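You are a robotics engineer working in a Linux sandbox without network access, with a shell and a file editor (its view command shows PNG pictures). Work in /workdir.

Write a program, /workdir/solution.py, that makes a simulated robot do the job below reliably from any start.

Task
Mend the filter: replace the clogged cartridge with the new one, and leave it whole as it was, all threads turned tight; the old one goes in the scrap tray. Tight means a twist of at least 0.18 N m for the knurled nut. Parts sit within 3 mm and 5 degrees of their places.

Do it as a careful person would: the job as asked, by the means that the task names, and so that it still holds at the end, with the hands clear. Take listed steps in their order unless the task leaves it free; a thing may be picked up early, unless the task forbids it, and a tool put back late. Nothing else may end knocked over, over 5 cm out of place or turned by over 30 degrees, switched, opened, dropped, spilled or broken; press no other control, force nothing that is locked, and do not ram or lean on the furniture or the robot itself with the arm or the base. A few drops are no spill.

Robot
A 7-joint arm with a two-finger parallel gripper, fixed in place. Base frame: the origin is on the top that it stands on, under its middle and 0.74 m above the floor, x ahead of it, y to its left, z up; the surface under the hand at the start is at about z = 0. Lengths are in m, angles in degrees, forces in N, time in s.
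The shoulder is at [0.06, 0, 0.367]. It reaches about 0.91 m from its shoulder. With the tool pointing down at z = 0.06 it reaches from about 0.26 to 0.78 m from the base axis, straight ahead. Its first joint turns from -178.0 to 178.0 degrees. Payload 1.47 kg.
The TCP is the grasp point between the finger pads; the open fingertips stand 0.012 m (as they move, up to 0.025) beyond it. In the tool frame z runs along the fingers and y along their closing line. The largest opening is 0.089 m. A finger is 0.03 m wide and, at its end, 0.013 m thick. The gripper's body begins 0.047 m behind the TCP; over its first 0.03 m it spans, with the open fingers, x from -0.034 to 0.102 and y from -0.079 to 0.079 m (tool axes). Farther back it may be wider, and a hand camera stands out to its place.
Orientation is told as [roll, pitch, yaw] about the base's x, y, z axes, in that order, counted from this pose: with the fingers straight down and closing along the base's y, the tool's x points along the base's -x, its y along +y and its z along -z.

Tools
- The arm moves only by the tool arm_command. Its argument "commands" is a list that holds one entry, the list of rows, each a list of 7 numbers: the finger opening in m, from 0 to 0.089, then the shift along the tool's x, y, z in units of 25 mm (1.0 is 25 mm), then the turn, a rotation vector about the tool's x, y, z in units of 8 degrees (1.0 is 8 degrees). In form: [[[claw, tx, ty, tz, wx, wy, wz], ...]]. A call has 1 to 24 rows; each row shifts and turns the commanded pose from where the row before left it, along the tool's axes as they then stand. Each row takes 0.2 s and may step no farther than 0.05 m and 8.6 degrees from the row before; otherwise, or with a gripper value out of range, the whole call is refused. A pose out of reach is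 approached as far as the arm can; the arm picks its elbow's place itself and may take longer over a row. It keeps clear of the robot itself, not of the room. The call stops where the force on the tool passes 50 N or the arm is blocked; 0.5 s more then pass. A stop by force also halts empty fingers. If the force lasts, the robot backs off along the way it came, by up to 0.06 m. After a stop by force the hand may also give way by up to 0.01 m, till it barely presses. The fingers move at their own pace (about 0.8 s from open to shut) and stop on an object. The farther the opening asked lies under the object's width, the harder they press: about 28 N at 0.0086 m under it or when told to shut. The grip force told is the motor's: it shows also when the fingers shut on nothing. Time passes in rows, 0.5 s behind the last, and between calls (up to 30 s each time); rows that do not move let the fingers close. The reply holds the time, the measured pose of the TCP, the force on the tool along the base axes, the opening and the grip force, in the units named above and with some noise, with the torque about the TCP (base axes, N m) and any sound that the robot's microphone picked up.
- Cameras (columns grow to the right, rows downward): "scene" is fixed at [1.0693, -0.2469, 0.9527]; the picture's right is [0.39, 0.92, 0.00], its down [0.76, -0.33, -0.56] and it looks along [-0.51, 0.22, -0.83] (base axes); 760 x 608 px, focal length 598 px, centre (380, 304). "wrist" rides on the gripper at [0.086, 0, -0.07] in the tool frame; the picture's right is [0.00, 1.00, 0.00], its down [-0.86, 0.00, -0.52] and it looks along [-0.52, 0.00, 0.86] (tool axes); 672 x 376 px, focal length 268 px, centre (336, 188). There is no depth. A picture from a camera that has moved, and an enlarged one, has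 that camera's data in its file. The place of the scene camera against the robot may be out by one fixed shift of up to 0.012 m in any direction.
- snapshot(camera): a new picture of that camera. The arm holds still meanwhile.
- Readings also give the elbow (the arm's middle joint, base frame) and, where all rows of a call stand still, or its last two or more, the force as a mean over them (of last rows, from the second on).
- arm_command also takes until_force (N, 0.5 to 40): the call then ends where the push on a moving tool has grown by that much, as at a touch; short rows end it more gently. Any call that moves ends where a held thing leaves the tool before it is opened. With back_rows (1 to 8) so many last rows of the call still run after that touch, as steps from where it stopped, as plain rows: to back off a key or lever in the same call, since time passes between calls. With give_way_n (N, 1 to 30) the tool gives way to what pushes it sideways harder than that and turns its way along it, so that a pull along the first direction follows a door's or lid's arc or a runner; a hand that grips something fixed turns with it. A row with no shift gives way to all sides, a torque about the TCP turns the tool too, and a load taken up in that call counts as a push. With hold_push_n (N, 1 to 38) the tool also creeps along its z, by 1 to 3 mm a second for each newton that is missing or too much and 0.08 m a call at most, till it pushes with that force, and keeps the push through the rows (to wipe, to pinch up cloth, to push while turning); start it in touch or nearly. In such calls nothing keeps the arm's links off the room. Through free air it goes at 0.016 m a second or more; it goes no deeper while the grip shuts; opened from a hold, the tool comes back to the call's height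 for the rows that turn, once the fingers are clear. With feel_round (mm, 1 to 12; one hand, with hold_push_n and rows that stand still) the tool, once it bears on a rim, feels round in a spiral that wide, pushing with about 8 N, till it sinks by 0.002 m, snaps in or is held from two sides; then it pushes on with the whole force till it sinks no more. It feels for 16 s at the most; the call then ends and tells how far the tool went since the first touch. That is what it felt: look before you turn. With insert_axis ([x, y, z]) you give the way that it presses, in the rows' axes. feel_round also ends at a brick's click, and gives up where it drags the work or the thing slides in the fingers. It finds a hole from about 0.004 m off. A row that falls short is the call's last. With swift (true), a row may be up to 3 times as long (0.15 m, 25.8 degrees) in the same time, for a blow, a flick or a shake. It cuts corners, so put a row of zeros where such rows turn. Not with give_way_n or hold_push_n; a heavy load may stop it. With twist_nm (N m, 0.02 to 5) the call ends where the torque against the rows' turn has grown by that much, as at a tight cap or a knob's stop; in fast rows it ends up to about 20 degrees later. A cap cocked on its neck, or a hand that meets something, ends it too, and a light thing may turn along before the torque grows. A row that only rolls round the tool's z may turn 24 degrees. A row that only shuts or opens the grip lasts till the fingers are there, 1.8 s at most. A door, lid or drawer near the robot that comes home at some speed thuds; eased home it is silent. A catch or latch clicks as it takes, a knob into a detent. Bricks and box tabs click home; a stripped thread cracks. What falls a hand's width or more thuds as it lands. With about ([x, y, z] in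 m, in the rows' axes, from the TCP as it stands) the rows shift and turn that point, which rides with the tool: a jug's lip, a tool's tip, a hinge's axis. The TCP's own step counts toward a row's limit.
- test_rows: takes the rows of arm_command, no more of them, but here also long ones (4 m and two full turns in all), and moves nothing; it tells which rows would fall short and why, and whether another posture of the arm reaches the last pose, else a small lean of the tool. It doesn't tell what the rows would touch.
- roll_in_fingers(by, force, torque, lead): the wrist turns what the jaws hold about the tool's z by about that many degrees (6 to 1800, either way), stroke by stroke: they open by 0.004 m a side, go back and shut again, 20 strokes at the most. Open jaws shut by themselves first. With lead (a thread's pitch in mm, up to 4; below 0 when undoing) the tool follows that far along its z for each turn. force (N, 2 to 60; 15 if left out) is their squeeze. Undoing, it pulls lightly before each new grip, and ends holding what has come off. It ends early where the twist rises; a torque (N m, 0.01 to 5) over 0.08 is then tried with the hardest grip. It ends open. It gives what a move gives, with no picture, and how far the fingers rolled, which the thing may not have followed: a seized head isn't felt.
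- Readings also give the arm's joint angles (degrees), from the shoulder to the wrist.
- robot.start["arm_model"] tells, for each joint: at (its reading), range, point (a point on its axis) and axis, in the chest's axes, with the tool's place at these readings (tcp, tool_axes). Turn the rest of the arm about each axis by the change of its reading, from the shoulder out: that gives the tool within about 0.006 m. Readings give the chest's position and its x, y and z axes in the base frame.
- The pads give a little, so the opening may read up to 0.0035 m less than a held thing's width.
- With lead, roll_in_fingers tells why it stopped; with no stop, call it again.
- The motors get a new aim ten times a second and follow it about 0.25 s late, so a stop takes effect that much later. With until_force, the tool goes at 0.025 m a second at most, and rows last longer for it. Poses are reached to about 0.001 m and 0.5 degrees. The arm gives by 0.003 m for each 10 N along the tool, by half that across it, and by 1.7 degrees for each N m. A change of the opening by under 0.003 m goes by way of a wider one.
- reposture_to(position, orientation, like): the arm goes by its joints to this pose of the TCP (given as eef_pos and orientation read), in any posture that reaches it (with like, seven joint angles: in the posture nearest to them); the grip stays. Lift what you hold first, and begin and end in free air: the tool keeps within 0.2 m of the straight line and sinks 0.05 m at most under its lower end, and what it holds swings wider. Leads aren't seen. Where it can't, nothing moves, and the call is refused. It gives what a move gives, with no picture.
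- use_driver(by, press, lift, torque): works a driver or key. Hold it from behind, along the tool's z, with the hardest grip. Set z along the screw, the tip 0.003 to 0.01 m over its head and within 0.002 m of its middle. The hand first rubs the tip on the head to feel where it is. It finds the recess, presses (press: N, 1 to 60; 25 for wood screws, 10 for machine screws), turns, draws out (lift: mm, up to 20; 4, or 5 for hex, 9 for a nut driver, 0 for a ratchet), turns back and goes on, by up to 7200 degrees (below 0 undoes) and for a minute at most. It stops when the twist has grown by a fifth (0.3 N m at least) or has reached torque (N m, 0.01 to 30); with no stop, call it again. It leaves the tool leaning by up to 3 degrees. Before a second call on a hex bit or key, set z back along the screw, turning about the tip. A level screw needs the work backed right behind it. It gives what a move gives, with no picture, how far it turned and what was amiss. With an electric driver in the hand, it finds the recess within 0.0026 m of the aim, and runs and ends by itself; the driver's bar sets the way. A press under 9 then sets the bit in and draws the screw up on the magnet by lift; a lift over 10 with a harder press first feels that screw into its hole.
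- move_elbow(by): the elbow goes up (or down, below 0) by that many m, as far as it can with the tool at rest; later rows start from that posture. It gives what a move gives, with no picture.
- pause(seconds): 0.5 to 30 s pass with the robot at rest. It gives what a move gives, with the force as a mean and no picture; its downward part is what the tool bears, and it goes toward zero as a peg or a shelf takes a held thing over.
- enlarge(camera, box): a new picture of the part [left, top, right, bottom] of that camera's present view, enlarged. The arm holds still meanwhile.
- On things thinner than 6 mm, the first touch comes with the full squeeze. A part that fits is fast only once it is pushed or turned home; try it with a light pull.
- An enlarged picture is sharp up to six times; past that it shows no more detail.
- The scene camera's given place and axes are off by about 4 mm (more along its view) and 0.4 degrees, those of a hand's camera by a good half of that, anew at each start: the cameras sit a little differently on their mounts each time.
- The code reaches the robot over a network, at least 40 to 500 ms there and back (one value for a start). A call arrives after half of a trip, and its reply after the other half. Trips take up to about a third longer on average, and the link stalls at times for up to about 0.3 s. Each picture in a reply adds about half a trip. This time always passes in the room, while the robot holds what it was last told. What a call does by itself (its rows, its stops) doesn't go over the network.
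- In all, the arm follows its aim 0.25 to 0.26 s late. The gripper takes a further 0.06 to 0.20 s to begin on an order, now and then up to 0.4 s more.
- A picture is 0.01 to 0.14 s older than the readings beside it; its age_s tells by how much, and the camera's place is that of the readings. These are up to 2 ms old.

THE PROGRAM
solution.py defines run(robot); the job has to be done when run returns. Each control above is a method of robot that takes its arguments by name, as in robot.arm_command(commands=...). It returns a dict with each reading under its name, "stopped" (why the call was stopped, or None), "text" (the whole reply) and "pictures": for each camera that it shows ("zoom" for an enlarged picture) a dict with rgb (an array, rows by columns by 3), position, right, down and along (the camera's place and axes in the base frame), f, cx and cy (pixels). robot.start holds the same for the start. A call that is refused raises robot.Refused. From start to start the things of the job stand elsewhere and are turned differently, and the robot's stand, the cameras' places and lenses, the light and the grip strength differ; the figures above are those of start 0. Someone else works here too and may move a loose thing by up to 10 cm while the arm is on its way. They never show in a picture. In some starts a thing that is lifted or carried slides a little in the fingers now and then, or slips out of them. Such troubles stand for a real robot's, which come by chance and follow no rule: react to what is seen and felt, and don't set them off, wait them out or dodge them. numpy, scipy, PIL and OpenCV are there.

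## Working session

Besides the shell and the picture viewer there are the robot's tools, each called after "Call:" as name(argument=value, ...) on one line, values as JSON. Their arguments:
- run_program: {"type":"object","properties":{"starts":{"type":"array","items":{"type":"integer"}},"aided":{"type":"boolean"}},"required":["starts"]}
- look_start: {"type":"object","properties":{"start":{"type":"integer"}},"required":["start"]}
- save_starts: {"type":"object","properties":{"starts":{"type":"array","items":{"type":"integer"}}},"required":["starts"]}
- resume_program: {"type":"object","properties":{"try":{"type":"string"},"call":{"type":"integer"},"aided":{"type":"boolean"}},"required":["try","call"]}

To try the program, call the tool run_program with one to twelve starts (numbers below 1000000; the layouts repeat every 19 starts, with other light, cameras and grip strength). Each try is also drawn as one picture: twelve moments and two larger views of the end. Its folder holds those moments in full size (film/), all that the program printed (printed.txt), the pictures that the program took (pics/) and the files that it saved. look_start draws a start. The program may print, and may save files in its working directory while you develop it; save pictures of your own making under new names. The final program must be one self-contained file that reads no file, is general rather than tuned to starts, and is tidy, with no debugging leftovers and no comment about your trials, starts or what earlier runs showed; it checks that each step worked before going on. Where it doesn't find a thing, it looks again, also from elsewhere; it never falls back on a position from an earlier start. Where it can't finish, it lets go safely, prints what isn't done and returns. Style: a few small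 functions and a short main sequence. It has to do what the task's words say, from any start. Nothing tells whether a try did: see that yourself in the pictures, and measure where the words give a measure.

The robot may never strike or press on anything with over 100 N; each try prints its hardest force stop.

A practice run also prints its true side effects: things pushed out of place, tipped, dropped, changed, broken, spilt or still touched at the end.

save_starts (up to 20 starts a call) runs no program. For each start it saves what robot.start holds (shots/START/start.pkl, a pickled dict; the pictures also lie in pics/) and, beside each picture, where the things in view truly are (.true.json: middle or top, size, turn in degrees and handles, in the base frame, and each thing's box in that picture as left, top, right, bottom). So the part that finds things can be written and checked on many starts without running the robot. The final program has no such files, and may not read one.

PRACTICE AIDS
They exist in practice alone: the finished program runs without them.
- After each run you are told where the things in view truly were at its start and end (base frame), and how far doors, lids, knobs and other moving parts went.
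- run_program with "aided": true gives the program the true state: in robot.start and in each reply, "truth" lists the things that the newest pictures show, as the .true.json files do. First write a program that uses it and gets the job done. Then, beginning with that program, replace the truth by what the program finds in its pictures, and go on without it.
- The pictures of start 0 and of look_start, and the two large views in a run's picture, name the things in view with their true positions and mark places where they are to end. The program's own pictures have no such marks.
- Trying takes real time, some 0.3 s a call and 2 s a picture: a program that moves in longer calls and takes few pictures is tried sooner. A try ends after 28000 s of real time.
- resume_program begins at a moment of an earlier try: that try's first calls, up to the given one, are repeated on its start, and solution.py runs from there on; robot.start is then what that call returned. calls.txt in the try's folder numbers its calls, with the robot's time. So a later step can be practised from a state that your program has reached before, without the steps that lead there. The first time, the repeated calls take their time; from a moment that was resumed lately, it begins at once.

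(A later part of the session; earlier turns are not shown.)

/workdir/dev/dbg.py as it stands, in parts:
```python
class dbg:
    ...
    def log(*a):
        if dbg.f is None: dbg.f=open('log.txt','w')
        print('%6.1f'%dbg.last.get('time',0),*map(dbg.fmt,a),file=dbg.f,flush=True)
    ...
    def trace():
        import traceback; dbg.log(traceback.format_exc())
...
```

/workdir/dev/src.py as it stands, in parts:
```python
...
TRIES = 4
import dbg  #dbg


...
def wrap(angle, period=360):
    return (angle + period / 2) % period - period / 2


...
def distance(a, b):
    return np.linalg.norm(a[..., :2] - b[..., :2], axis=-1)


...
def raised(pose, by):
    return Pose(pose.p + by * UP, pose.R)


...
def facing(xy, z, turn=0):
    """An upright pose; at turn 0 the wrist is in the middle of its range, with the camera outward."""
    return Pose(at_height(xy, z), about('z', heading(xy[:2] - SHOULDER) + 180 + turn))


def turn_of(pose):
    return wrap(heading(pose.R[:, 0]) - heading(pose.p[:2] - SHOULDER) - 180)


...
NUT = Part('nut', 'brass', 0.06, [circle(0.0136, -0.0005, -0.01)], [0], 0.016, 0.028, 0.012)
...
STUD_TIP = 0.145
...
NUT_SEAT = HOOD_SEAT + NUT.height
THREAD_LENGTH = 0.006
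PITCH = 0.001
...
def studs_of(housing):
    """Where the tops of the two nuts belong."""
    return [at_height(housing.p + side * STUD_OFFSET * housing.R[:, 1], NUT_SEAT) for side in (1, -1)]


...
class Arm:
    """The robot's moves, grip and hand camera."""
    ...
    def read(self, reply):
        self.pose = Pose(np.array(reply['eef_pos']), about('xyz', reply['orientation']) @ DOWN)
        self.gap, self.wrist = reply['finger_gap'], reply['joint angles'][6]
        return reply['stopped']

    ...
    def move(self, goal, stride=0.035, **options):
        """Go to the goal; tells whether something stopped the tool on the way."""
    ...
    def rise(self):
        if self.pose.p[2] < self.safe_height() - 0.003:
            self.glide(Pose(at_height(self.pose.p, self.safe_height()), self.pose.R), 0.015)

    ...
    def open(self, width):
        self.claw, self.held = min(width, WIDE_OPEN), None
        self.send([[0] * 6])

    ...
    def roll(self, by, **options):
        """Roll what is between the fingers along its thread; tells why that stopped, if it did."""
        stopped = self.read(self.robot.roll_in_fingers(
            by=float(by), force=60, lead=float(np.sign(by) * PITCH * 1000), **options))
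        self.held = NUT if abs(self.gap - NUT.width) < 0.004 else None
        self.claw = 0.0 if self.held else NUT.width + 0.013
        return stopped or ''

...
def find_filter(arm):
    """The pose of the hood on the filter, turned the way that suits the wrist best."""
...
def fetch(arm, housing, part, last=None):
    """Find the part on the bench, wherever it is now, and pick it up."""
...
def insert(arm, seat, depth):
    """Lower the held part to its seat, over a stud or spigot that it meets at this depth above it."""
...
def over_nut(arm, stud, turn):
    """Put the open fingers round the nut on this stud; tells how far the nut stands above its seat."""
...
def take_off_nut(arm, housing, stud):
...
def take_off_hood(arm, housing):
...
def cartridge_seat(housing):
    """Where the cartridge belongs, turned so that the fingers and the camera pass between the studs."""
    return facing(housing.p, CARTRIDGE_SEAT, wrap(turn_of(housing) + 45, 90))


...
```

Call:
run_program(starts=[0,9,4], aided=true)

```text
start 0: the program ran to its end; ended at 832 s after 206 calls; force stops 0; side effects: none; picture: runs/017_start0/film.png
truly, at the start (base frame, m): new cartridge middle [0.699, -0.058, 0.035], turned -28.0 degrees; filter hood middle [0.55, 0.02, 0.09], turned 0.0 degrees; knurled nut middle [0.486, 0.02, 0.133], turned 0.0 degrees; knurled nut middle [0.614, 0.02, 0.133], turned 0.0 degrees; clogged cartridge middle [0.55, 0.02, 0.065], turned 0.0 degrees; scrap tray top [0.847, -0.001, 0.004], turned 14.0 degrees; leaflet middle [0.237, 0.383, 0.133], turned 13.0 degrees
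truly, at the end (base frame, m): new cartridge middle [0.699, -0.058, 0.035], turned -28.0 degrees; filter hood middle [0.354, 0.111, 0.06], turned -69.0 degrees; knurled nut middle [0.471, 0.156, 0.008], turned -167.0 degrees; knurled nut middle [0.677, 0.129, 0.008], turned -78.0 degrees; clogged cartridge middle [0.55, 0.02, 0.065], turned 0.0 degrees; scrap tray top [0.847, -0.001, 0.004], turned 14.0 degrees; scrap tray middle [0.847, -0.001, 0.018], turned 14.0 degrees
828 MET [0.5458 0.0159 0.104] [0.5467 0.0143 0.1097] {'until_force': 6}
Stopped: the hand met something on its way. Not done: scrap the old cartridge; put the new cartridge in; put the hood on; screw the nuts on tight.

start 9: the program ran to its end; ended at 1583 s after 505 calls; force stops 0; side effects: none; picture: runs/017_start9/film.png
truly, at the start (base frame, m): new cartridge middle [0.713, 0.205, 0.035], turned -26.0 degrees; filter hood middle [0.55, 0.18, 0.09], turned -180.0 degrees; knurled nut middle [0.614, 0.18, 0.133], turned -180.0 degrees; knurled nut middle [0.486, 0.18, 0.133], turned -180.0 degrees; clogged cartridge middle [0.55, 0.18, 0.065], turned -180.0 degrees; scrap tray top [0.286, 0.225, 0.004], turned -163.0 degrees; scrap tray middle [0.286, 0.225, 0.018], turned -163.0 degrees
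truly, at the end (base frame, m): new cartridge middle [0.55, 0.181, 0.065], turned -8.0 degrees; filter hood middle [0.55, 0.181, 0.09], turned 180.0 degrees; knurled nut middle [0.486, 0.18, 0.134], turned 35.0 degrees; knurled nut middle [0.614, 0.18, 0.133], turned -52.0 degrees; clogged cartridge middle [0.282, 0.229, 0.039], turned -179.0 degrees; scrap tray top [0.286, 0.225, 0.004], turned -163.0 degrees; scrap tray middle [0.286, 0.225, 0.018], turned -163.0 degrees
836 BADGRIP nut 0
838 FETCH nut the fingers did not get the nut
The filter is mended.

start 4: the program ran to its end; ended at 1624 s after 510 calls; force stops 0; side effects: none; picture: runs/017_start4/film.png
truly, at the start (base frame, m): new cartridge middle [0.504, -0.08, 0.035], turned 82.0 degrees; filter hood middle [0.55, 0.02, 0.09], turned 0.0 degrees; knurled nut middle [0.486, 0.02, 0.133], turned 0.0 degrees; knurled nut middle [0.614, 0.02, 0.133], turned 0.0 degrees; clogged cartridge middle [0.55, 0.02, 0.065], turned 0.0 degrees; scrap tray top [0.79, 0.059, 0.004], turned -18.0 degrees; leaflet middle [0.367, 0.295, 0.133], turned 14.0 degrees
truly, at the end (base frame, m): new cartridge middle [0.551, 0.02, 0.065], turned -143.0 degrees; filter hood middle [0.55, 0.021, 0.09], turned 0.0 degrees; knurled nut middle [0.614, 0.02, 0.133], turned -166.0 degrees; knurled nut middle [0.486, 0.02, 0.133], turned -24.0 degrees; clogged cartridge middle [0.778, 0.061, 0.039], turned -40.0 degrees; scrap tray top [0.791, 0.059, 0.004], turned -18.0 degrees; leaflet middle [0.367, 0.295, 0.133], turned 14.0 degrees; scrap tray middle [0.791, 0.059, 0.018], turned -18.0 degrees
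836 FETCH nut the nut is not where it was seen
The filter is mended.
```

```bash
cd /workdir && cut -c1-260 runs/017_start9/log.txt | grep -v search | head -150
```

```text
  13.7   fit001 nut [-0.4449 0.2559 -0] share 0.8472
  13.7   fit002 nut [-2.254 0.4221 -0] share 1
  17.3   fit003 nut [0.5398 -1.183 -0] share 1
  17.3   fit004 nut [-1.242 -1.176 -0] share 0.7361
  21.7   fit005 nut [3.548 -0.333 -0] share 0.8056
  21.7   fit006 nut [1.696 -0.2705 -0] share 0.9444
  25.2   fit007 nut [3.928 1.747 -0] share 0.9861
  25.2   fit008 nut [2.221 1.482 -0] share 0.7917
  25.2 calib [0.5498 0.1807 0.125] -180 mount [-2.102 -0.0294 -2.367] [0.082 -0.0418 -0.0073] rms 0.113 8
  44.3   fit009 nut [0.0025 -0.0578 0.1706] share 0.9722
  44.3 height nut [0.0025 -0.0578 0.1706] 0.9722
 124.3 undo  0.0414 0.1553
 124.3    after nut tcp [0.6141 0.1799 0.1553] true [('knu', [0.614, 0.18, 0.136], 78.0, 0), ('knu', [0.486, 0.18, 0.133], -180.0, 0)]
 136.3   fit010 nut [0.0195 -0.0649 2.466] share 0.9722
 136.3 height nut [0.0195 -0.0649 2.466] 0.9722
 215.1 undo  0.0415 0.1594
 215.1    after nut tcp [0.6139 0.1803 0.1594] true [('knu', [0.614, 0.18, 0.138], -19.0, 0), ('knu', [0.486, 0.18, 0.133], -180.0, 0)]
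 227.1   fit011 nut [0.0051 -0.0472 5.731] share 0.9583
 227.1 height nut [0.0051 -0.0472 5.731] 0.9583
 259.2 undo it has come off its thread and is still held 0.0279 0.1649
 259.2    after nut tcp [0.6137 0.1807 0.1649] true [('knu', [0.614, 0.181, 0.145], 61.0, 1), ('knu', [0.486, 0.18, 0.133], -180.0, 0)]
 261.8 spot nut [0.408 0.048] turn -10 room 0.0492 bare 0.0689
 270.6 landing nut 1
 283.1 set down nut 0
 288.0 put nut tcp [0.408 0.0484 0.1996] true [('knu', [0.407, 0.048, 0.008], -149.0, 0), ('knu', [0.486, 0.18, 0.133], -180.0, 0)]
 310.9   fit013 nut [-0.0521 -0.072 -0.2173] share 0.9861
 310.9 height nut [-0.0521 -0.072 -0.2173] 0.9861
 390.9 undo  0.0414 0.1567
 390.9    after nut tcp [0.4864 0.1806 0.1567] true [('knu', [0.407, 0.048, 0.008], -149.0, 0), ('knu', [0.486, 0.18, 0.136], 88.0, 0)]
 403.2   fit014 nut [-0.1234 -0.1465 2.531] share 0.9722
 403.2 height nut [-0.1234 -0.1465 2.531] 0.9722
 483.1 undo  0.0419 0.159
 483.1    after nut tcp [0.4861 0.1806 0.159] true [('knu', [0.407, 0.048, 0.008], -149.0, 0), ('knu', [0.486, 0.18, 0.139], -2.0, 0)]
 495.4   fit015 nut [-0.0435 -0.0433 5.285] share 0.9861
 495.4 height nut [-0.0435 -0.0433 5.285] 0.9861
 512.8 undo it has come off its thread and is still held 0.0274 0.1638
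 512.8    after nut tcp [0.4863 0.1804 0.1638] true [('knu', [0.407, 0.048, 0.008], -149.0, 0), ('knu', [0.486, 0.18, 0.144], -93.0, 0)]
 515.4 spot nut [0.336 0.093] turn 0 room 0.0426 bare 0.0666
 523.9 landing nut 1
 536.7 set down nut -0.0002
 542.1 put nut tcp [0.3367 0.0924 0.2016] true [('knu', [0.407, 0.048, 0.008], -149.0, 0), ('knu', [0.336, 0.093, 0.008], 63.0, 0)]
 577.1 picked hood tcp [0.5501 0.1813 0.295] true [('fil', [0.55, 0.181, 0.231], 180.0, 0)]
 577.1 spot hood [0.327 -0.015] turn 80 room 0.0444 bare 0.081
 580.9 landing hood 1
 593.7 set down hood 0.0002
 597.5 put hood tcp [0.3273 -0.0153 0.1989] true [('fil', [0.328, -0.016, 0.06], 167.0, 0)]
 610.2   tray? [0.2832 0.2283] [0.1294 0.1681]
 641.4 picked cartridge tcp [0.5499 0.1824 0.2439] true [('new', [0.713, 0.205, 0.035], -26.0, 0), ('clo', [0.549, 0.182, 0.204], 180.0, 0)]
 641.4   tray? [0.2832 0.2283] [0.1294 0.1681]
 644.9 landing cartridge 1
 657.2 set down cartridge 0.0001
 661.6 put cartridge tcp [0.2834 0.2281 0.2] true [('new', [0.713, 0.205, 0.035], -26.0, 0), ('clo', [0.282, 0.229, 0.039], -179.0, 0)]
 674.9   tray? [0.2832 0.2281] [0.129 0.1681]
 683.7   fit018 cartridge [-1.004 -1.342 -0] share 0.9604
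 703.1 picked cartridge tcp [0.7132 0.2052 0.246] true [('new', [0.714, 0.205, 0.206], -26.0, 0), ('clo', [0.282, 0.229, 0.039], -179.0, 0)]
 705.7   fit019 cartridge [-0.2092 0.0326 -1.079] share 0.802
 705.7 hold cartridge [-0.1262 -0.1696 6.08] [0.2047 0.4119 0.0001] 0.802
 705.7    in hand cartridge tcp [0.5507 0.1793 0.245] true [('new', [0.551, 0.18, 0.205], -8.0, 0), ('clo', [0.282, 0.229, 0.039], -179.0, 0)]
 713.5   fit020 cartridge [-0.1511 -0.3262 0.7376] share 0.6634
 713.5 hold cartridge [-0.4692 -0.0482 5.344] [0.185 0.429 0.0002] 0.6634
 713.5    in hand cartridge tcp [0.5483 0.181 0.1247] true [('new', [0.548, 0.181, 0.085], -8.0, 0), ('clo', [0.282, 0.229, 0.039], -179.0, 0)]
 723.8 touch cartridge -0.0406 [-0.5256 0.2627]
 723.8    seated? cartridge tcp [0.5497 0.1813 0.1053] true [('new', [0.55, 0.181, 0.065], -8.0, 0), ('clo', [0.282, 0.229, 0.039], -179.0, 0)]
 728.0   fit021 cartridge [-0.5827 0.194 -0.9273] share 0.9901
 728.0 height cartridge [-0.5827 0.194 -0.9273] 0.9901
 728.0 placed cartridge tcp [0.5502 0.1814 0.1442] true [('new', [0.55, 0.181, 0.065], -8.0, 0), ('clo', [0.282, 0.229, 0.039], -179.0, 0)]
 755.3   fit022 hood [-5.048 -2.947 -0] share 0.9014
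 772.5 picked hood tcp [0.3273 -0.0163 0.2918] true [('fil', [0.327, -0.017, 0.227], 167.0, 0)]
 776.0   fit023 hood [-0.3618 -0.796 -0.6212] share 0.5845
 776.0 hold hood [-0.7967 -0.3615 29.62] [0.0315 -1.056 -0.0358] 0.5845
 776.0    in hand hood tcp [0.5505 0.1812 0.2951] true [('fil', [0.55, 0.18, 0.231], 180.0, 0)]
 782.5   fit024 hood [0.3503 0.0802 -0.0692] share 0.5845
 782.5 hold hood [-0.7171 -0.0115 29.69] [0.0807 -0.1532 0.1385] 0.5845
 782.5    in hand hood tcp [0.551 0.1793 0.191] true [('fil', [0.551, 0.18, 0.126], 180.0, 1)]
 792.1 touch hood -0.2936 [-0.4117 0.2633]
 792.1    seated? hood tcp [0.5494 0.1816 0.1544] true [('fil', [0.549, 0.181, 0.09], -180.0, 0)]
 796.3   fit025 hood [-0.0809 0.4449 -0.6057] share 0.7394
 796.3 height hood [-0.0809 0.4449 -0.6057] 0.7394
 796.3 placed hood tcp [0.5499 0.1811 0.1946] true [('fil', [0.55, 0.181, 0.09], -180.0, 0)]
 820.5   fit026 nut [-3.681 -3.12 -0] share 0.9722
 836.4 !! BADGRIP nut 0
 838.0 !! FETCH nut the fingers did not get the nut
 852.3   fit027 nut [-3.024 -2.898 0] share 0.9722
 873.4 picked nut tcp [0.3363 0.0924 0.1966] true [('knu', [0.336, -0.003, 0.008], -150.0, 0), ('knu', [0.336, 0.092, 0.177], 63.0, 1)]
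 876.9   fit028 nut [-1.19 0.191 -0.8544] share 0.7778
 876.9 hold nut [-1.077 -0.5484 12.85] [0.1492 -1.336 0] 0.7778
 876.9    in hand nut tcp [0.6119 0.1806 0.2002] true [('knu', [0.336, -0.003, 0.008], -150.0, 0), ('knu', [0.612, 0.181, 0.181], 102.0, 1)]
 879.9   fit029 nut [0.1868 -0.278 0.3006] share 0.75
 879.9 hold nut [-0.9784 -0.2253 12.55] [0.2695 -2.312 0.0001] 0.75
 879.9    in hand nut tcp [0.6159 0.18 0.182] true [('knu', [0.336, -0.003, 0.008], -150.0, 0), ('knu', [0.617, 0.18, 0.163], 102.0, 1)]
 887.4 touch nut 13.12 [0.2567 0.5061]
 892.4 stop: stopped in row 5: it sank and bears again, or is held from two sides; the commanded pose i [0.6128, 0.1801, 0.1581] [0.6, -0.1, 0.5]
 892.4 feel nut -1.483 [-1.543 -0.5939]
 892.4    seated? nut tcp [0.6128 0.1801 0.1581] true [('knu', [0.336, -0.003, 0.008], -150.0, 0), ('knu', [0.614, 0.18, 0.139], 102.0, 0)]
 896.8   fit030 nut [0.027 0.1308 -0.035] share 0.9861
 896.8 height nut [0.027 0.1308 -0.035] 0.9861
 896.8 placed nut tcp [0.613 0.1807 0.1977] true [('knu', [0.336, -0.003, 0.008], -150.0, 0), ('knu', [0.614, 0.18, 0.139], 102.0, 0)]
 903.4   fit031 nut [-0.1684 0.0098 5.608] share 0.9861
 903.4 height nut [-0.1684 0.0098 5.608] 0.9861
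 982.8 tighten  1160
 982.8    after nut tcp [0.6141 0.1803 0.1562] true [('knu', [0.336, -0.003, 0.008], -150.0, 0), ('knu', [0.614, 0.18, 0.136], 23.0, 0)]
 995.0   fit032 nut [-0.0415 -0.0061 2.528] share 1
 995.0 height nut [-0.0415 -0.0061 2.528] 1
1074.2 tighten  1090
1074.2    after nut tcp [0.6135 0.1801 0.1536] true [('knu', [0.336, -0.003, 0.008], -150.0, 0), ('knu', [0.614, 0.18, 0.133], 12.0, 0)]
1084.4   fit033 nut [0.0567 0.0222 -0.637] share 0.9583
1084.4 height nut [0.0567 0.0222 -0.637] 0.9583
1109.5 tighten the twist at the wrist rose to the torque asked for 32
1109.5    after nut tcp [0.6141 0.1798 0.1534] true [('knu', [0.336, -0.003, 0.008], -150.0, 0), ('knu', [0.614, 0.18, 0.133], -33.0, 0)]
1114.8   fit034 nut [0.1202 0.0353 -1.003] share 0.9583
1114.8 height nut [0.1202 0.0353 -1.003] 0.9583
1139.2 ladder 0.3 the twist at the wrist rose to the torque asked for 17
1139.2    after nut tcp [0.6142 0.1806 0.1529] true [('knu', [0.336, -0.003, 0.008], -150.0, 0), ('knu', [0.614, 0.18, 0.133], -37.0, 0)]
1144.8   fit035 nut [-0.0255 0.0342 -0.5619] share 0.9861
1144.8 height nut [-0.0255 0.0342 -0.5619] 0.9861
1169.4 ladder 0.35 the twist at the wrist rose to the torque asked for 21
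1169.4    after nut tcp [0.6142 0.1803 0.1529] true [('knu', [0.336, -0.003, 0.008], -150.0, 0), ('knu', [0.614, 0.18, 0.133], -45.0, 0)]
1175.3   fit036 nut [0.0312 0.0399 -0.8926] share 0.9722
1175.3 height nut [0.0312 0.0399 -0.8926] 0.9722
1187.8 ladder 0.45  60
1187.8    after nut tcp [0.6142 0.1802 0.153] true [('knu', [0.336, -0.003, 0.008], -150.0, 0), ('knu', [0.614, 0.18, 0.133], -52.0, 0)]
1194.5   fit037 nut [-0.0036 0.0152 -0.6795] share 1
1194.5 height nut [-0.0036 0.0152 -0.6795] 1
1208.5 ladder 0.6  60
1208.5    after nut tcp [0.6145 0.1804 0.1527] true [('knu', [0.336, -0.003, 0.008], -150.0, 0), ('knu', [0.614, 0.18, 0.133], -53.0, 0)]
1236.6   fit038 nut [-2.903 -2.203 -0] share 1
1259.5 picked nut tcp [0.3369 -0.0017 0.1981] true [('knu', [0.336, -0.002, 0.178], -150.0, 1), ('knu', [0.614, 0.18, 0.133], -53.0, 0)]
1263.4   fit039 nut [-2.187 -0.4841 -1.213] share 0.7778
1263.4 hold nut [-2.203 -0.4031 13.21] [0.0538 -0.4924 -0] 0.7778
1263.4    in hand nut tcp [0.4872 0.1799 0.1959] true [('knu', [0.486, 0.18, 0.176], 163.0, 1), ('knu', [0.614, 0.18, 0.133], -53.0, 0)]
1266.2   fit040 nut [-0.1489 -0.186 0.1831] share 0.7639
1266.2 hold nut [-2.412 -0.2887 13.03] [0.095 -0.9262 -0.0001] 0.7639
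1266.2    in hand nut tcp [0.4867 0.181 0.1827] true [('knu', [0.486, 0.181, 0.163], 163.0, 1), ('knu', [0.614, 0.18, 0.133], -53.0, 0)]
1274.8 touch nut 12.73 [0.7255 -0.3065]
1280.2 stop: stopped in row 5: it sank and bears again, or is held from two sides; the commanded pose i [0.4863, 0.1806, 0.1584] [1.1, -0.2, -0.3]
1280.2 feel nut -1.669 [-1.675 -0.7065]
1280.2    seated? nut tcp [0.4863 0.1806 0.1584] true [('knu', [0.486, 0.18, 0.139], 162.0, 0), ('knu', [0.614, 0.18, 0.133], -53.0, 0)]
1284.3   fit041 nut [-0.0554 0.1449 -0.0711] share 0.9444
1284.3 height nut [-0.0554 0.1449 -0.0711] 0.9444
1284.3 placed nut tcp [0.4865 0.1807 0.1991] true [('knu', [0.486, 0.18, 0.139], 162.0, 0), ('knu', [0.614, 0.18, 0.133], -53.0, 0)]
1290.8   fit042 nut [0.0714 0.0164 5.724] share 0.9583
1290.8 height nut [0.0714 0.0164 5.724] 0.9583
1366.8 tighten  1170
1366.8    after nut tcp [0.4859 0.1801 0.1552] true [('knu', [0.486, 0.18, 0.136], 76.0, 0), ('knu', [0.614, 0.18, 0.133], -53.0, 0)]
1379.0   fit043 nut [-0.1148 0.0063 2.538] share 1
1379.0 height nut [-0.1148 0.0063 2.538] 1
1438.7 tighten the twist at the wrist rose to the torque asked for 638
1438.7    after nut tcp [0.4855 0.1801 0.1543] true [('knu', [0.486, 0.18, 0.134], 151.0, 0), ('knu', [0.614, 0.18, 0.133], -52.0, 0)]
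1450.2   fit044 nut [-0.0991 0.0218 0.6189] share 0.9722
1450.2 height nut [-0.0991 0.0218 0.6189] 0.9722
```

View /workdir/runs/017_start0/film.png

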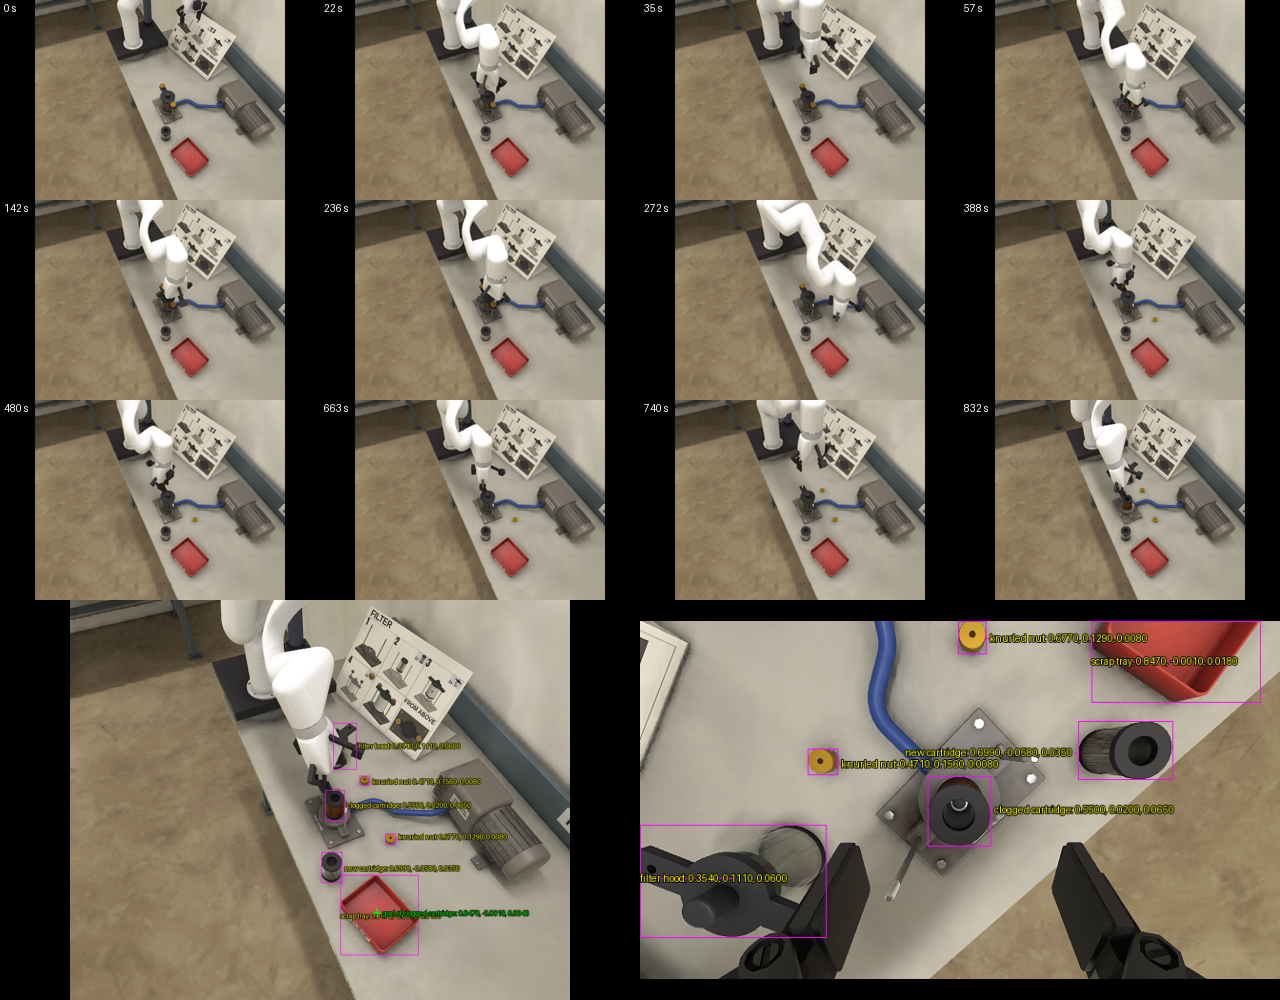

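```bash
cd /workdir && cut -c1-200 runs/017_start9/log.txt | grep -v search | tail -22; echo; cut -c1-220 runs/017_start0/log.txt | grep -v "search\|  fit" | sed -n 2,60p; echo; cut -c1-200 runs/017_start4/log.txt | grep -v "search\|  fit" | grep -A100 "placed hood"
```

```text
1438.7 tighten the twist at the wrist rose to the torque asked for 638
1438.7    after nut tcp [0.4855 0.1801 0.1543] true [('knu', [0.486, 0.18, 0.134], 151.0, 0), ('knu', [0.614, 0.18, 0.133], -52.0, 0)]
1450.2   fit044 nut [-0.0991 0.0218 0.6189] share 0.9722
1450.2 height nut [-0.0991 0.0218 0.6189] 0.9722
1469.2 tighten the twist at the wrist rose to the torque asked for 21
1469.2    after nut tcp [0.4861 0.1805 0.1524] true [('knu', [0.486, 0.18, 0.134], 141.0, 0), ('knu', [0.614, 0.18, 0.133], -52.0, 0)]
1474.9   fit045 nut [-0.0531 0.0194 0.5372] share 0.9861
1474.9 height nut [-0.0531 0.0194 0.5372] 0.9861
1492.7 ladder 0.3 the twist at the wrist rose to the torque asked for 2
1492.7    after nut tcp [0.4859 0.1805 0.1532] true [('knu', [0.486, 0.18, 0.134], 128.0, 0), ('knu', [0.614, 0.18, 0.133], -52.0, 0)]
1498.0   fit046 nut [-0.0715 0.0228 0.6246] share 0.9861
1498.0 height nut [-0.0715 0.0228 0.6246] 0.9861
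1524.9 ladder 0.35 the twist at the wrist rose to the torque asked for 42
1524.9    after nut tcp [0.4859 0.18 0.1524] true [('knu', [0.486, 0.18, 0.134], 92.0, 0), ('knu', [0.614, 0.18, 0.133], -52.0, 0)]
1530.7   fit047 nut [-0.0934 0.011 0.4172] share 0.9722
1530.7 height nut [-0.0934 0.011 0.4172] 0.9722
1559.1 ladder 0.45  60
1559.1    after nut tcp [0.4864 0.1811 0.1521] true [('knu', [0.486, 0.18, 0.134], 63.0, 0), ('knu', [0.614, 0.18, 0.133], -52.0, 0)]
1564.6   fit048 nut [-0.0285 0.0176 0.4677] share 0.9861
1564.6 height nut [-0.0285 0.0176 0.4677] 0.9861
1578.8 ladder 0.6  60
1578.8    after nut tcp [0.4865 0.1807 0.1536] true [('knu', [0.486, 0.18, 0.134], 35.0, 0), ('knu', [0.614, 0.18, 0.133], -52.0, 0)]

  51.0 height nut [-0.0321 -0.0716 -0.3044] 0.9861
 132.0 undo  0.0415 0.1551
 132.0    after nut tcp [0.614 0.0198 0.1551] true [('knu', [0.486, 0.02, 0.133], 0.0, 0), ('knu', [0.614, 0.02, 0.136], -97.0, 0)]
 144.8 height nut [-0.0671 -0.063 2.776] 0.9861
 222.7 undo  0.0422 0.158
 222.7    after nut tcp [0.6141 0.0202 0.158] true [('knu', [0.486, 0.02, 0.133], 0.0, 0), ('knu', [0.614, 0.02, 0.138], 163.0, 0)]
 235.6 height nut [0.0391 -0.0208 5.03] 1
 255.0 undo it has come off its thread and is still held 0.0276 0.1638
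 255.0    after nut tcp [0.6138 0.0195 0.1638] true [('knu', [0.486, 0.02, 0.133], 0.0, 0), ('knu', [0.614, 0.019, 0.144], 63.0, 0)]
 258.0 spot nut [0.678 0.129] turn 40 room 0.0402 bare 0.0678
 265.1 landing nut 1
 278.6 set down nut 0.0001
 284.3 put nut tcp [0.6754 0.1285 0.2] true [('knu', [0.486, 0.02, 0.133], 0.0, 0), ('knu', [0.677, 0.129, 0.008], -78.0, 0)]
 306.1 height nut [0.0253 -0.0148 -0.1227] 0.9861
 387.4 undo  0.0414 0.1563
 387.4    after nut tcp [0.4862 0.0202 0.1563] true [('knu', [0.486, 0.02, 0.136], -86.0, 0), ('knu', [0.677, 0.129, 0.008], -78.0, 0)]
 400.5 height nut [-0.0347 -0.0402 2.329] 0.9861
 480.2 undo  0.0413 0.1577
 480.2    after nut tcp [0.487 0.0204 0.1577] true [('knu', [0.486, 0.02, 0.139], -173.0, 0), ('knu', [0.677, 0.129, 0.008], -78.0, 0)]
 493.4 height nut [-0.0954 -0.0217 5.644] 0.9861
 543.8 undo  0.0417 0.1612
 543.8    after nut tcp [0.4871 0.0197 0.1612] true [('knu', [0.486, 0.02, 0.139], 99.0, 0), ('knu', [0.677, 0.129, 0.008], -78.0, 0)]
 556.2 height nut [0.0212 0.018 6.082] 1
 605.0 stop: it turns too hard, or the strokes slip, at about 0.46 N m [0.4858, 0.0193, 0.1615] [-0.7, -0.1, 0.6]
 605.0 undo it turns too hard, or the strokes slip, at about 0.46 N m 0.0413 0.1615
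 605.0    after nut tcp [0.4858 0.0193 0.1615] true [('knu', [0.486, 0.02, 0.139], 94.0, 0), ('knu', [0.677, 0.129, 0.008], -78.0, 0)]
 613.8 height nut [-0.1282 -0.0559 5.942] 1
 663.1 stop: it turns too hard, or the strokes slip, at about 0.48 N m [0.4859, 0.0199, 0.1612] [-0.6, 0.4, 0.2]
 663.1 undo it turns too hard, or the strokes slip, at about 0.48 N m 0.0422 0.1612
 663.1    after nut tcp [0.4859 0.0199 0.1612] true [('knu', [0.486, 0.02, 0.139], 94.0, 0), ('knu', [0.677, 0.129, 0.008], -78.0, 0)]
 672.0 height nut [-0.038 -0.0098 5.722] 0.9861
 702.1 undo it has come off its thread and is still held 0.0271 0.1639
 702.1    after nut tcp [0.4854 0.0202 0.1639] true [('knu', [0.486, 0.02, 0.145], -55.0, 0), ('knu', [0.677, 0.129, 0.008], -78.0, 0)]
 705.1 spot nut [0.471 0.156] turn 70 room 0.042 bare 0.0678
 711.8 landing nut 1
 725.5 set down nut -0.0012
 730.9 put nut tcp [0.4701 0.1578 0.1988] true [('knu', [0.471, 0.156, 0.008], -167.0, 0), ('knu', [0.677, 0.129, 0.008], -78.0, 0)]
 772.4 picked hood tcp [0.5489 0.0187 0.2935] true [('fil', [0.549, 0.019, 0.229], 0.0, 0)]
 772.4 spot hood [0.354 0.111] turn 0 room 0.0438 bare 0.1073
 777.2 landing hood 1
 790.6 set down hood 0
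 794.8 put hood tcp [0.356 0.1108 0.2007] true [('fil', [0.354, 0.111, 0.06], -69.0, 0)]
 800.9 short [0.5495 0.0197 0.36] [0.548 0.0246 0.3614]
 810.9   tray? [0.612 0.2064] [0.0465 0.3064]
 810.9   tray? [0.8501 -0.0031] [0.1302 0.1695]
 827.8 !! MET [0.5458 0.0159 0.104] [0.5467 0.0143 0.1097] {'until_force': 6}
 827.8 Traceback (most recent call last):
  File "solution.py", line 892, in run
    scrap_old_cartridge(arm, housing)
    ~~~~~~~~~~~~~~~~~~~^^^^^^^^^^^^^^
  File "solution.py", line 835, in scrap_old_cartridge
    pick(arm, CARTRIDGE, seat, lean)
    ~~~~^^^^^^^^^^^^^^^^^^^^^^^^^^^^
  File "solution.py", line 639, in pick
    arm.lower(grasp)
    ~~~~~~~~~^^^^^^^
  File "solution.py", line 431, in lower
    self.glide(goal, 0.005, until_force=6)
    ~~~~~~~~~~^^^^^^^^^^^^^^^^^^^^^^^^^^^^

 810.6 placed hood tcp [0.5493 0.0193 0.1951] true [('fil', [0.55, 0.02, 0.09], 0.0, 0)]
 836.1 !! FETCH nut the nut is not where it was seen
 872.4 picked nut tcp [0.3367 0.0486 0.1995] true [('knu', [0.337, 0.049, 0.179], -138.0, 0), ('knu', [0.786, -0.048, 0.008], -148.0, 0)]
 876.8 hold nut [-1.631 -0.0351 12.45] [-0.179 -1.497 0.0026] 0.75
 876.8    in hand nut tcp [0.6148 0.0189 0.1937] true [('knu', [0.614, 0.019, 0.173], -45.0, 0), ('knu', [0.786, -0.048, 0.008], -148.0, 0)]
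 879.9 hold nut [-2.276 -0.0839 13.42] [-0.1982 -3.622 0.0057] 0.7639
 879.9    in hand nut tcp [0.615 0.0205 0.183] true [('knu', [0.615, 0.02, 0.163], -45.0, 1), ('knu', [0.786, -0.048, 0.008], -148.0, 0)]
 889.2 touch nut 13.07 [-0.057 -0.4428]
 894.1 stop: stopped in row 5: it sank and bears again, or is held from two sides; the commanded pose i [0.6128, 0.0196, 0.1596] [0.2, 0.6, 0.2]
 894.1 feel nut -0.9317 [-2.257 -0.4428]
 894.1    seated? nut tcp [0.6128 0.0196 0.1596] true [('knu', [0.614, 0.02, 0.139], -44.0, 0), ('knu', [0.786, -0.048, 0.008], -148.0, 0)]
 898.6 height nut [0.0568 -0.1307 0.0248] 0.9722
 898.6 placed nut tcp [0.6122 0.0196 0.1994] true [('knu', [0.614, 0.02, 0.139], -44.0, 0), ('knu', [0.786, -0.048, 0.008], -148.0, 0)]
 905.5 height nut [-0.0198 0.0101 6.178] 1
 985.4 tighten  1160
 985.4    after nut tcp [0.6153 0.0195 0.1577] true [('knu', [0.614, 0.02, 0.136], -122.0, 0), ('knu', [0.786, -0.048, 0.008], -148.0, 0)]
 998.0 height nut [0.0435 0.0089 3.069] 1
1086.3 tighten the twist at the wrist rose to the torque asked for 1086
1086.3    after nut tcp [0.6142 0.02 0.1523] true [('knu', [0.614, 0.02, 0.133], -155.0, 0), ('knu', [0.786, -0.048, 0.008], -148.0, 0)]
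1095.7 height nut [-0.0425 0.0115 0.1861] 0.9583
1115.3 tighten the twist at the wrist rose to the torque asked for 1
1115.3    after nut tcp [0.6144 0.0205 0.1529] true [('knu', [0.614, 0.02, 0.133], -157.0, 0), ('knu', [0.786, -0.048, 0.008], -148.0, 0)]
1121.2 height nut [0.1834 -0.0443 -0.2369] 0.9722
1140.9 ladder 0.3 the twist at the wrist rose to the torque asked for 1
1140.9    after nut tcp [0.6141 0.0198 0.153] true [('knu', [0.614, 0.02, 0.133], -160.0, 0), ('knu', [0.786, -0.048, 0.008], -148.0, 0)]
1146.6 height nut [0.0409 0.015 -0.1894] 0.9722
1170.8 ladder 0.35 the twist at the wrist rose to the torque asked for 2
1170.8    after nut tcp [0.6145 0.0204 0.1534] true [('knu', [0.614, 0.02, 0.133], -162.0, 0), ('knu', [0.786, -0.048, 0.008], -148.0, 0)]
1176.5 height nut [-0.1605 0.0594 -0.0204] 0.9722
1194.8 ladder 0.45  60
1194.8    after nut tcp [0.6144 0.0199 0.1531] true [('knu', [0.614, 0.02, 0.133], -164.0, 0), ('knu', [0.786, -0.048, 0.008], -148.0, 0)]
1201.5 height nut [-0.0135 0.0244 -0.1745] 0.9722
1219.7 ladder 0.6  60
1219.7    after nut tcp [0.6146 0.02 0.1536] true [('knu', [0.614, 0.02, 0.133], -166.0, 0), ('knu', [0.786, -0.048, 0.008], -148.0, 0)]
1270.7 picked nut tcp [0.7827 -0.0491 0.1981] true [('knu', [0.614, 0.02, 0.133], -166.0, 0), ('knu', [0.785, -0.049, 0.178], -148.0, 0)]
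1274.3 hold nut [-0.2762 -0.2078 12.98] [0.1781 -8.621 0.0104] 0.75
1274.3    in hand nut tcp [0.4855 0.0217 0.196] true [('knu', [0.614, 0.02, 0.133], -166.0, 0), ('knu', [0.488, 0.022, 0.176], -142.0, 0)]
1277.5 hold nut [-0.4201 -0.3864 12.62] [0.206 -9.241 0.0115] 0.75
1277.5    in hand nut tcp [0.4831 0.0193 0.1824] true [('knu', [0.614, 0.02, 0.133], -166.0, 0), ('knu', [0.486, 0.02, 0.163], -142.0, 1)]
1285.3 touch nut 13.27 [0.3653 -0.4994]
1290.3 stop: stopped in row 5: it sank and bears again, or is held from two sides; the commanded pose i [0.4832, 0.0199, 0.159] [0.3, -0.2, 1.1]
1290.3 feel nut -0.5254 [-0.8347 0.6006]
1290.3    seated? nut tcp [0.4832 0.0199 0.159] true [('knu', [0.614, 0.02, 0.133], -166.0, 0), ('knu', [0.486, 0.02, 0.139], -141.0, 0)]
1294.7 height nut [-0.0068 0.2345 -0.4567] 0.9444
1294.7 placed nut tcp [0.4837 0.0198 0.1989] true [('knu', [0.614, 0.02, 0.133], -166.0, 0), ('knu', [0.486, 0.02, 0.139], -141.0, 0)]
1301.9 height nut [-0.1341 0.0546 5.865] 0.9722
1380.4 tighten  1130
1380.4    after nut tcp [0.4856 0.0195 0.1558] true [('knu', [0.614, 0.02, 0.133], -166.0, 0), ('knu', [0.486, 0.02, 0.136], 167.0, 0)]
1392.0 height nut [-0.0597 0.0429 2.482] 0.9861
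1470.7 tighten the twist at the wrist rose to the torque asked for 794
1470.7    after nut tcp [0.4864 0.0196 0.1516] true [('knu', [0.614, 0.02, 0.133], -166.0, 0), ('knu', [0.486, 0.02, 0.134], 75.0, 0)]
1478.7 height nut [-0.1186 0.0647 0.2862] 0.9722
1502.4 tighten the twist at the wrist rose to the torque asked for 52
1502.4    after nut tcp [0.4855 0.0196 0.1524] true [('knu', [0.614, 0.02, 0.133], -166.0, 0), ('knu', [0.486, 0.02, 0.134], 31.0, 0)]
1509.1 height nut [-0.0704 0.0595 0.39] 1
1533.2 ladder 0.3 the twist at the wrist rose to the torque asked for 1
1533.2    after nut tcp [0.4856 0.0189 0.1525] true [('knu', [0.614, 0.02, 0.133], -166.0, 0), ('knu', [0.486, 0.02, 0.133], 22.0, 0)]
1538.7 height nut [-0.0161 0.0229 0.2847] 1
1562.9 ladder 0.35 the twist at the wrist rose to the torque asked for 11
1562.9    after nut tcp [0.486 0.0196 0.1539] true [('knu', [0.614, 0.02, 0.133], -166.0, 0), ('knu', [0.486, 0.02, 0.133], 14.0, 0)]
1568.4 height nut [-0.0781 0.0548 0.1549] 0.9722
1593.7 ladder 0.45  60
1593.7    after nut tcp [0.4862 0.0201 0.1517] true [('knu', [0.614, 0.02, 0.133], -166.0, 0), ('knu', [0.486, 0.02, 0.133], -4.0, 0)]
1600.0 height nut [-0.1521 0.089 0.0184] 0.9722
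1619.1 ladder 0.6  60
1619.1    after nut tcp [0.4864 0.0199 0.153] true [('knu', [0.614, 0.02, 0.133], -166.0, 0), ('knu', [0.486, 0.02, 0.133], -24.0, 0)]
```

```bash
cd /workdir && cat > dev/build.py <<'E'
import sys,re
src=open('/workdir/dev/src.py').read()
if sys.argv[1]=='dbg': out=src.replace('import dbg  #dbg\n',open('/workdir/dev/dbg.py').read())
else: out=''.join(l for l in src.splitlines(True) if not l.rstrip().endswith('#dbg'))
if len(sys.argv)>2: out+='\n\n'+open(sys.argv[2]).read()
open('/workdir/solution.py','w').write(out); compile(out,'s','exec'); print(len(out.splitlines()),'lines')
E
python3 - <<'E'
import re
s=open('/workdir/dev/src.py').read()
s=s.replace("wrap(turn_of(housing) + 45, 90))","wrap(turn_of(housing) + 90, 180))")
open('/workdir/dev/src.py','w').write(s)
E
cat > dev/e1.py <<'E'
def nutlog(tag,arm,stud):
    T=dbg.robot.snapshot(camera='wrist')['truth']
    dbg.log(tag,dbg.last.get('fingers rolled'),'|',dbg.last['stopped'],'|',[(t['name'][:3],t['centre'][2],t['yaw'],t['tilt']) for t in T if ('nut' in t['name'] or 'hood' in t['name']) and distance(np.array(t['centre']),stud)<.07])
def start_nut(arm,housing,stud):
    start = facing(stud, NUT_SEAT + THREAD_LENGTH)
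    insert(arm,start,STUD_TIP + NUT.height - start.p[2]); nutlog('start',arm,stud)
def undo(arm,stud):
    for _ in range(12):
        height = over_nut(arm, stud, -70)
        why = arm.roll(-360 * (max(THREAD_LENGTH - height, 0) / PITCH + 1) if height > 0.002 else -1800)
        dbg.log(dbg.last['text'].replace('\n',' / ')[:700]); nutlog('undo',arm,stud)
        if arm.held and not arm.move(raised(arm.pose, 0.02), 0.004, until_force=10): return
def run(robot):
    robot=dbg.wrap(robot); arm=Arm(robot)
    try:
        housing=find_filter(arm); A,B=studs_of(housing)
        mode=0 if housing.p[1]<0.1 else 1
        pa=take_off_nut(arm,housing,A)
        if mode==0:
            pb=take_off_nut(arm,housing,B)
            take_off_hood(arm,housing)
            fetch(arm,housing,NUT,pa); start_nut(arm,housing,A)
            for k in range(3):
                over_nut(arm,A,70); arm.roll(1080,torque=.3); nutlog('bare stud',arm,A)
            arm.rise()
        else:
            undo(arm,B); start_nut(arm,housing,B)
            fetch(arm,housing,NUT,pa); start_nut(arm,housing,A)
            for s in (A,B):
                for k in range(2):
                    over_nut(arm,s,70); arm.roll(990,torque=.3); nutlog('run down %s'%(s is A),arm,s)
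                arm.rise()
            for k in range(6):
                for s in (A,B):
                    over_nut(arm,s,70); arm.roll(60,torque=.3); nutlog('alt %s'%(s is A),arm,s)
                    arm.rise()
    except Failure: dbg.trace()
E
python3 dev/build.py dbg dev/e1.py; cat shots/0/pics/*scene.true.json | head -c 1500
```

```text
944 lines
{"time_s": 0.0, "things": [{"name": "new cartridge", "centre": [0.699, -0.058, 0.035], "size": [0.05, 0.05, 0.07], "yaw": -28.0, "tilt": 0, "foot_top_z": [0.0, 0.07], "box": [382, 383, 413, 429]}, {"name": "filter hood", "centre": [0.55, 0.02, 0.09], "size": [0.156, 0.077, 0.119], "yaw": 0.0, "tilt": 0, "foot_top_z": [0.03, 0.149], "box": [378, 262, 431, 341]}, {"name": "knurled nut", "centre": [0.486, 0.02, 0.133], "size": [0.028, 0.028, 0.016], "yaw": 0.0, "tilt": 0, "foot_top_z": [0.125, 0.141], "box": [380, 254, 396, 270]}, {"name": "knurled nut", "centre": [0.614, 0.02, 0.133], "size": [0.028, 0.028, 0.016], "yaw": 0.0, "tilt": 0, "foot_top_z": [0.125, 0.141], "box": [412, 310, 429, 327]}, {"name": "clogged cartridge", "centre": [0.55, 0.02, 0.065], "size": [0.05, 0.05, 0.07], "yaw": 0.0, "tilt": 0, "foot_top_z": [0.03, 0.1], "box": [388, 312, 413, 335]}, {"name": "scrap tray", "top": [0.847, -0.001, 0.004], "size": [0.144, 0.114], "yaw": 14.0}, {"name": "leaflet", "centre": [0.237, 0.383, 0.133], "size": [0.42, 0.193, 0.265], "yaw": 13.0, "tilt": 0, "foot_top_z": [0.0, 0.265], "box": [403, 35, 614, 246]}]}
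```

Call:
run_program(starts=[4,9,28], aided=true)

```text
start 4: the program ran to its end; ended at 869 s after 223 calls; force stops 0; side effects: none; picture: runs/018_start4/film.png
truly, at the start (base frame, m): new cartridge middle [0.504, -0.08, 0.035], turned 82.0 degrees; filter hood middle [0.55, 0.02, 0.09], turned 0.0 degrees; knurled nut middle [0.486, 0.02, 0.133], turned 0.0 degrees; knurled nut middle [0.614, 0.02, 0.133], turned 0.0 degrees; clogged cartridge middle [0.55, 0.02, 0.065], turned 0.0 degrees; scrap tray top [0.79, 0.059, 0.004], turned -18.0 degrees; leaflet middle [0.367, 0.295, 0.133], turned 14.0 degrees
truly, at the end (base frame, m): new cartridge middle [0.504, -0.08, 0.035], turned 82.0 degrees; filter hood middle [0.318, -0.051, 0.06], turned -115.0 degrees; knurled nut middle [0.336, 0.048, 0.008], turned -132.0 degrees; knurled nut middle [0.614, 0.02, 0.133], turned -133.0 degrees; clogged cartridge middle [0.55, 0.02, 0.065], turned 0.0 degrees; scrap tray top [0.79, 0.059, 0.004], turned -18.0 degrees; scrap tray middle [0.79, 0.059, 0.018], turned -18.0 degrees; leaflet middle [0.367, 0.295, 0.133], turned 14.0 degrees

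start 9: the program ran to its end; ended at 1361 s after 379 calls; force stops 0; side effects: none; picture: runs/018_start9/film.png
truly, at the start (base frame, m): new cartridge middle [0.713, 0.205, 0.035], turned -26.0 degrees; filter hood middle [0.55, 0.18, 0.09], turned -180.0 degrees; knurled nut middle [0.614, 0.18, 0.133], turned -180.0 degrees; knurled nut middle [0.486, 0.18, 0.133], turned -180.0 degrees; clogged cartridge middle [0.55, 0.18, 0.065], turned -180.0 degrees; scrap tray top [0.286, 0.225, 0.004], turned -163.0 degrees; scrap tray middle [0.286, 0.225, 0.018], turned -163.0 degrees
truly, at the end (base frame, m): new cartridge middle [0.713, 0.205, 0.035], turned -26.0 degrees; filter hood middle [0.55, 0.18, 0.09], turned -180.0 degrees; knurled nut middle [0.614, 0.18, 0.133], turned -166.0 degrees; knurled nut middle [0.486, 0.18, 0.133], turned -166.0 degrees; clogged cartridge middle [0.55, 0.18, 0.065], turned -180.0 degrees; scrap tray top [0.286, 0.225, 0.004], turned -163.0 degrees; scrap tray middle [0.286, 0.225, 0.018], turned -163.0 degrees

start 28: the program ran to its end; ended at 1156 s after 349 calls; force stops 0; side effects: none; picture: runs/018_start28/film.png
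truly, at the start (base frame, m): new cartridge middle [0.713, 0.205, 0.035], turned -26.0 degrees; filter hood middle [0.55, 0.18, 0.09], turned -180.0 degrees; knurled nut middle [0.614, 0.18, 0.133], turned -180.0 degrees; knurled nut middle [0.486, 0.18, 0.133], turned -180.0 degrees; clogged cartridge middle [0.55, 0.18, 0.065], turned -180.0 degrees; scrap tray top [0.286, 0.225, 0.004], turned -163.0 degrees
truly, at the end (base frame, m): new cartridge middle [0.713, 0.205, 0.035], turned -26.0 degrees; filter hood middle [0.55, 0.18, 0.09], turned -180.0 degrees; knurled nut middle [0.614, 0.18, 0.133], turned -169.0 degrees; knurled nut middle [0.486, 0.18, 0.133], turned 43.0 degrees; clogged cartridge middle [0.55, 0.18, 0.065], turned -180.0 degrees; scrap tray top [0.286, 0.225, 0.004], turned -163.0 degrees; scrap tray middle [0.286, 0.225, 0.018], turned -163.0 degrees
```

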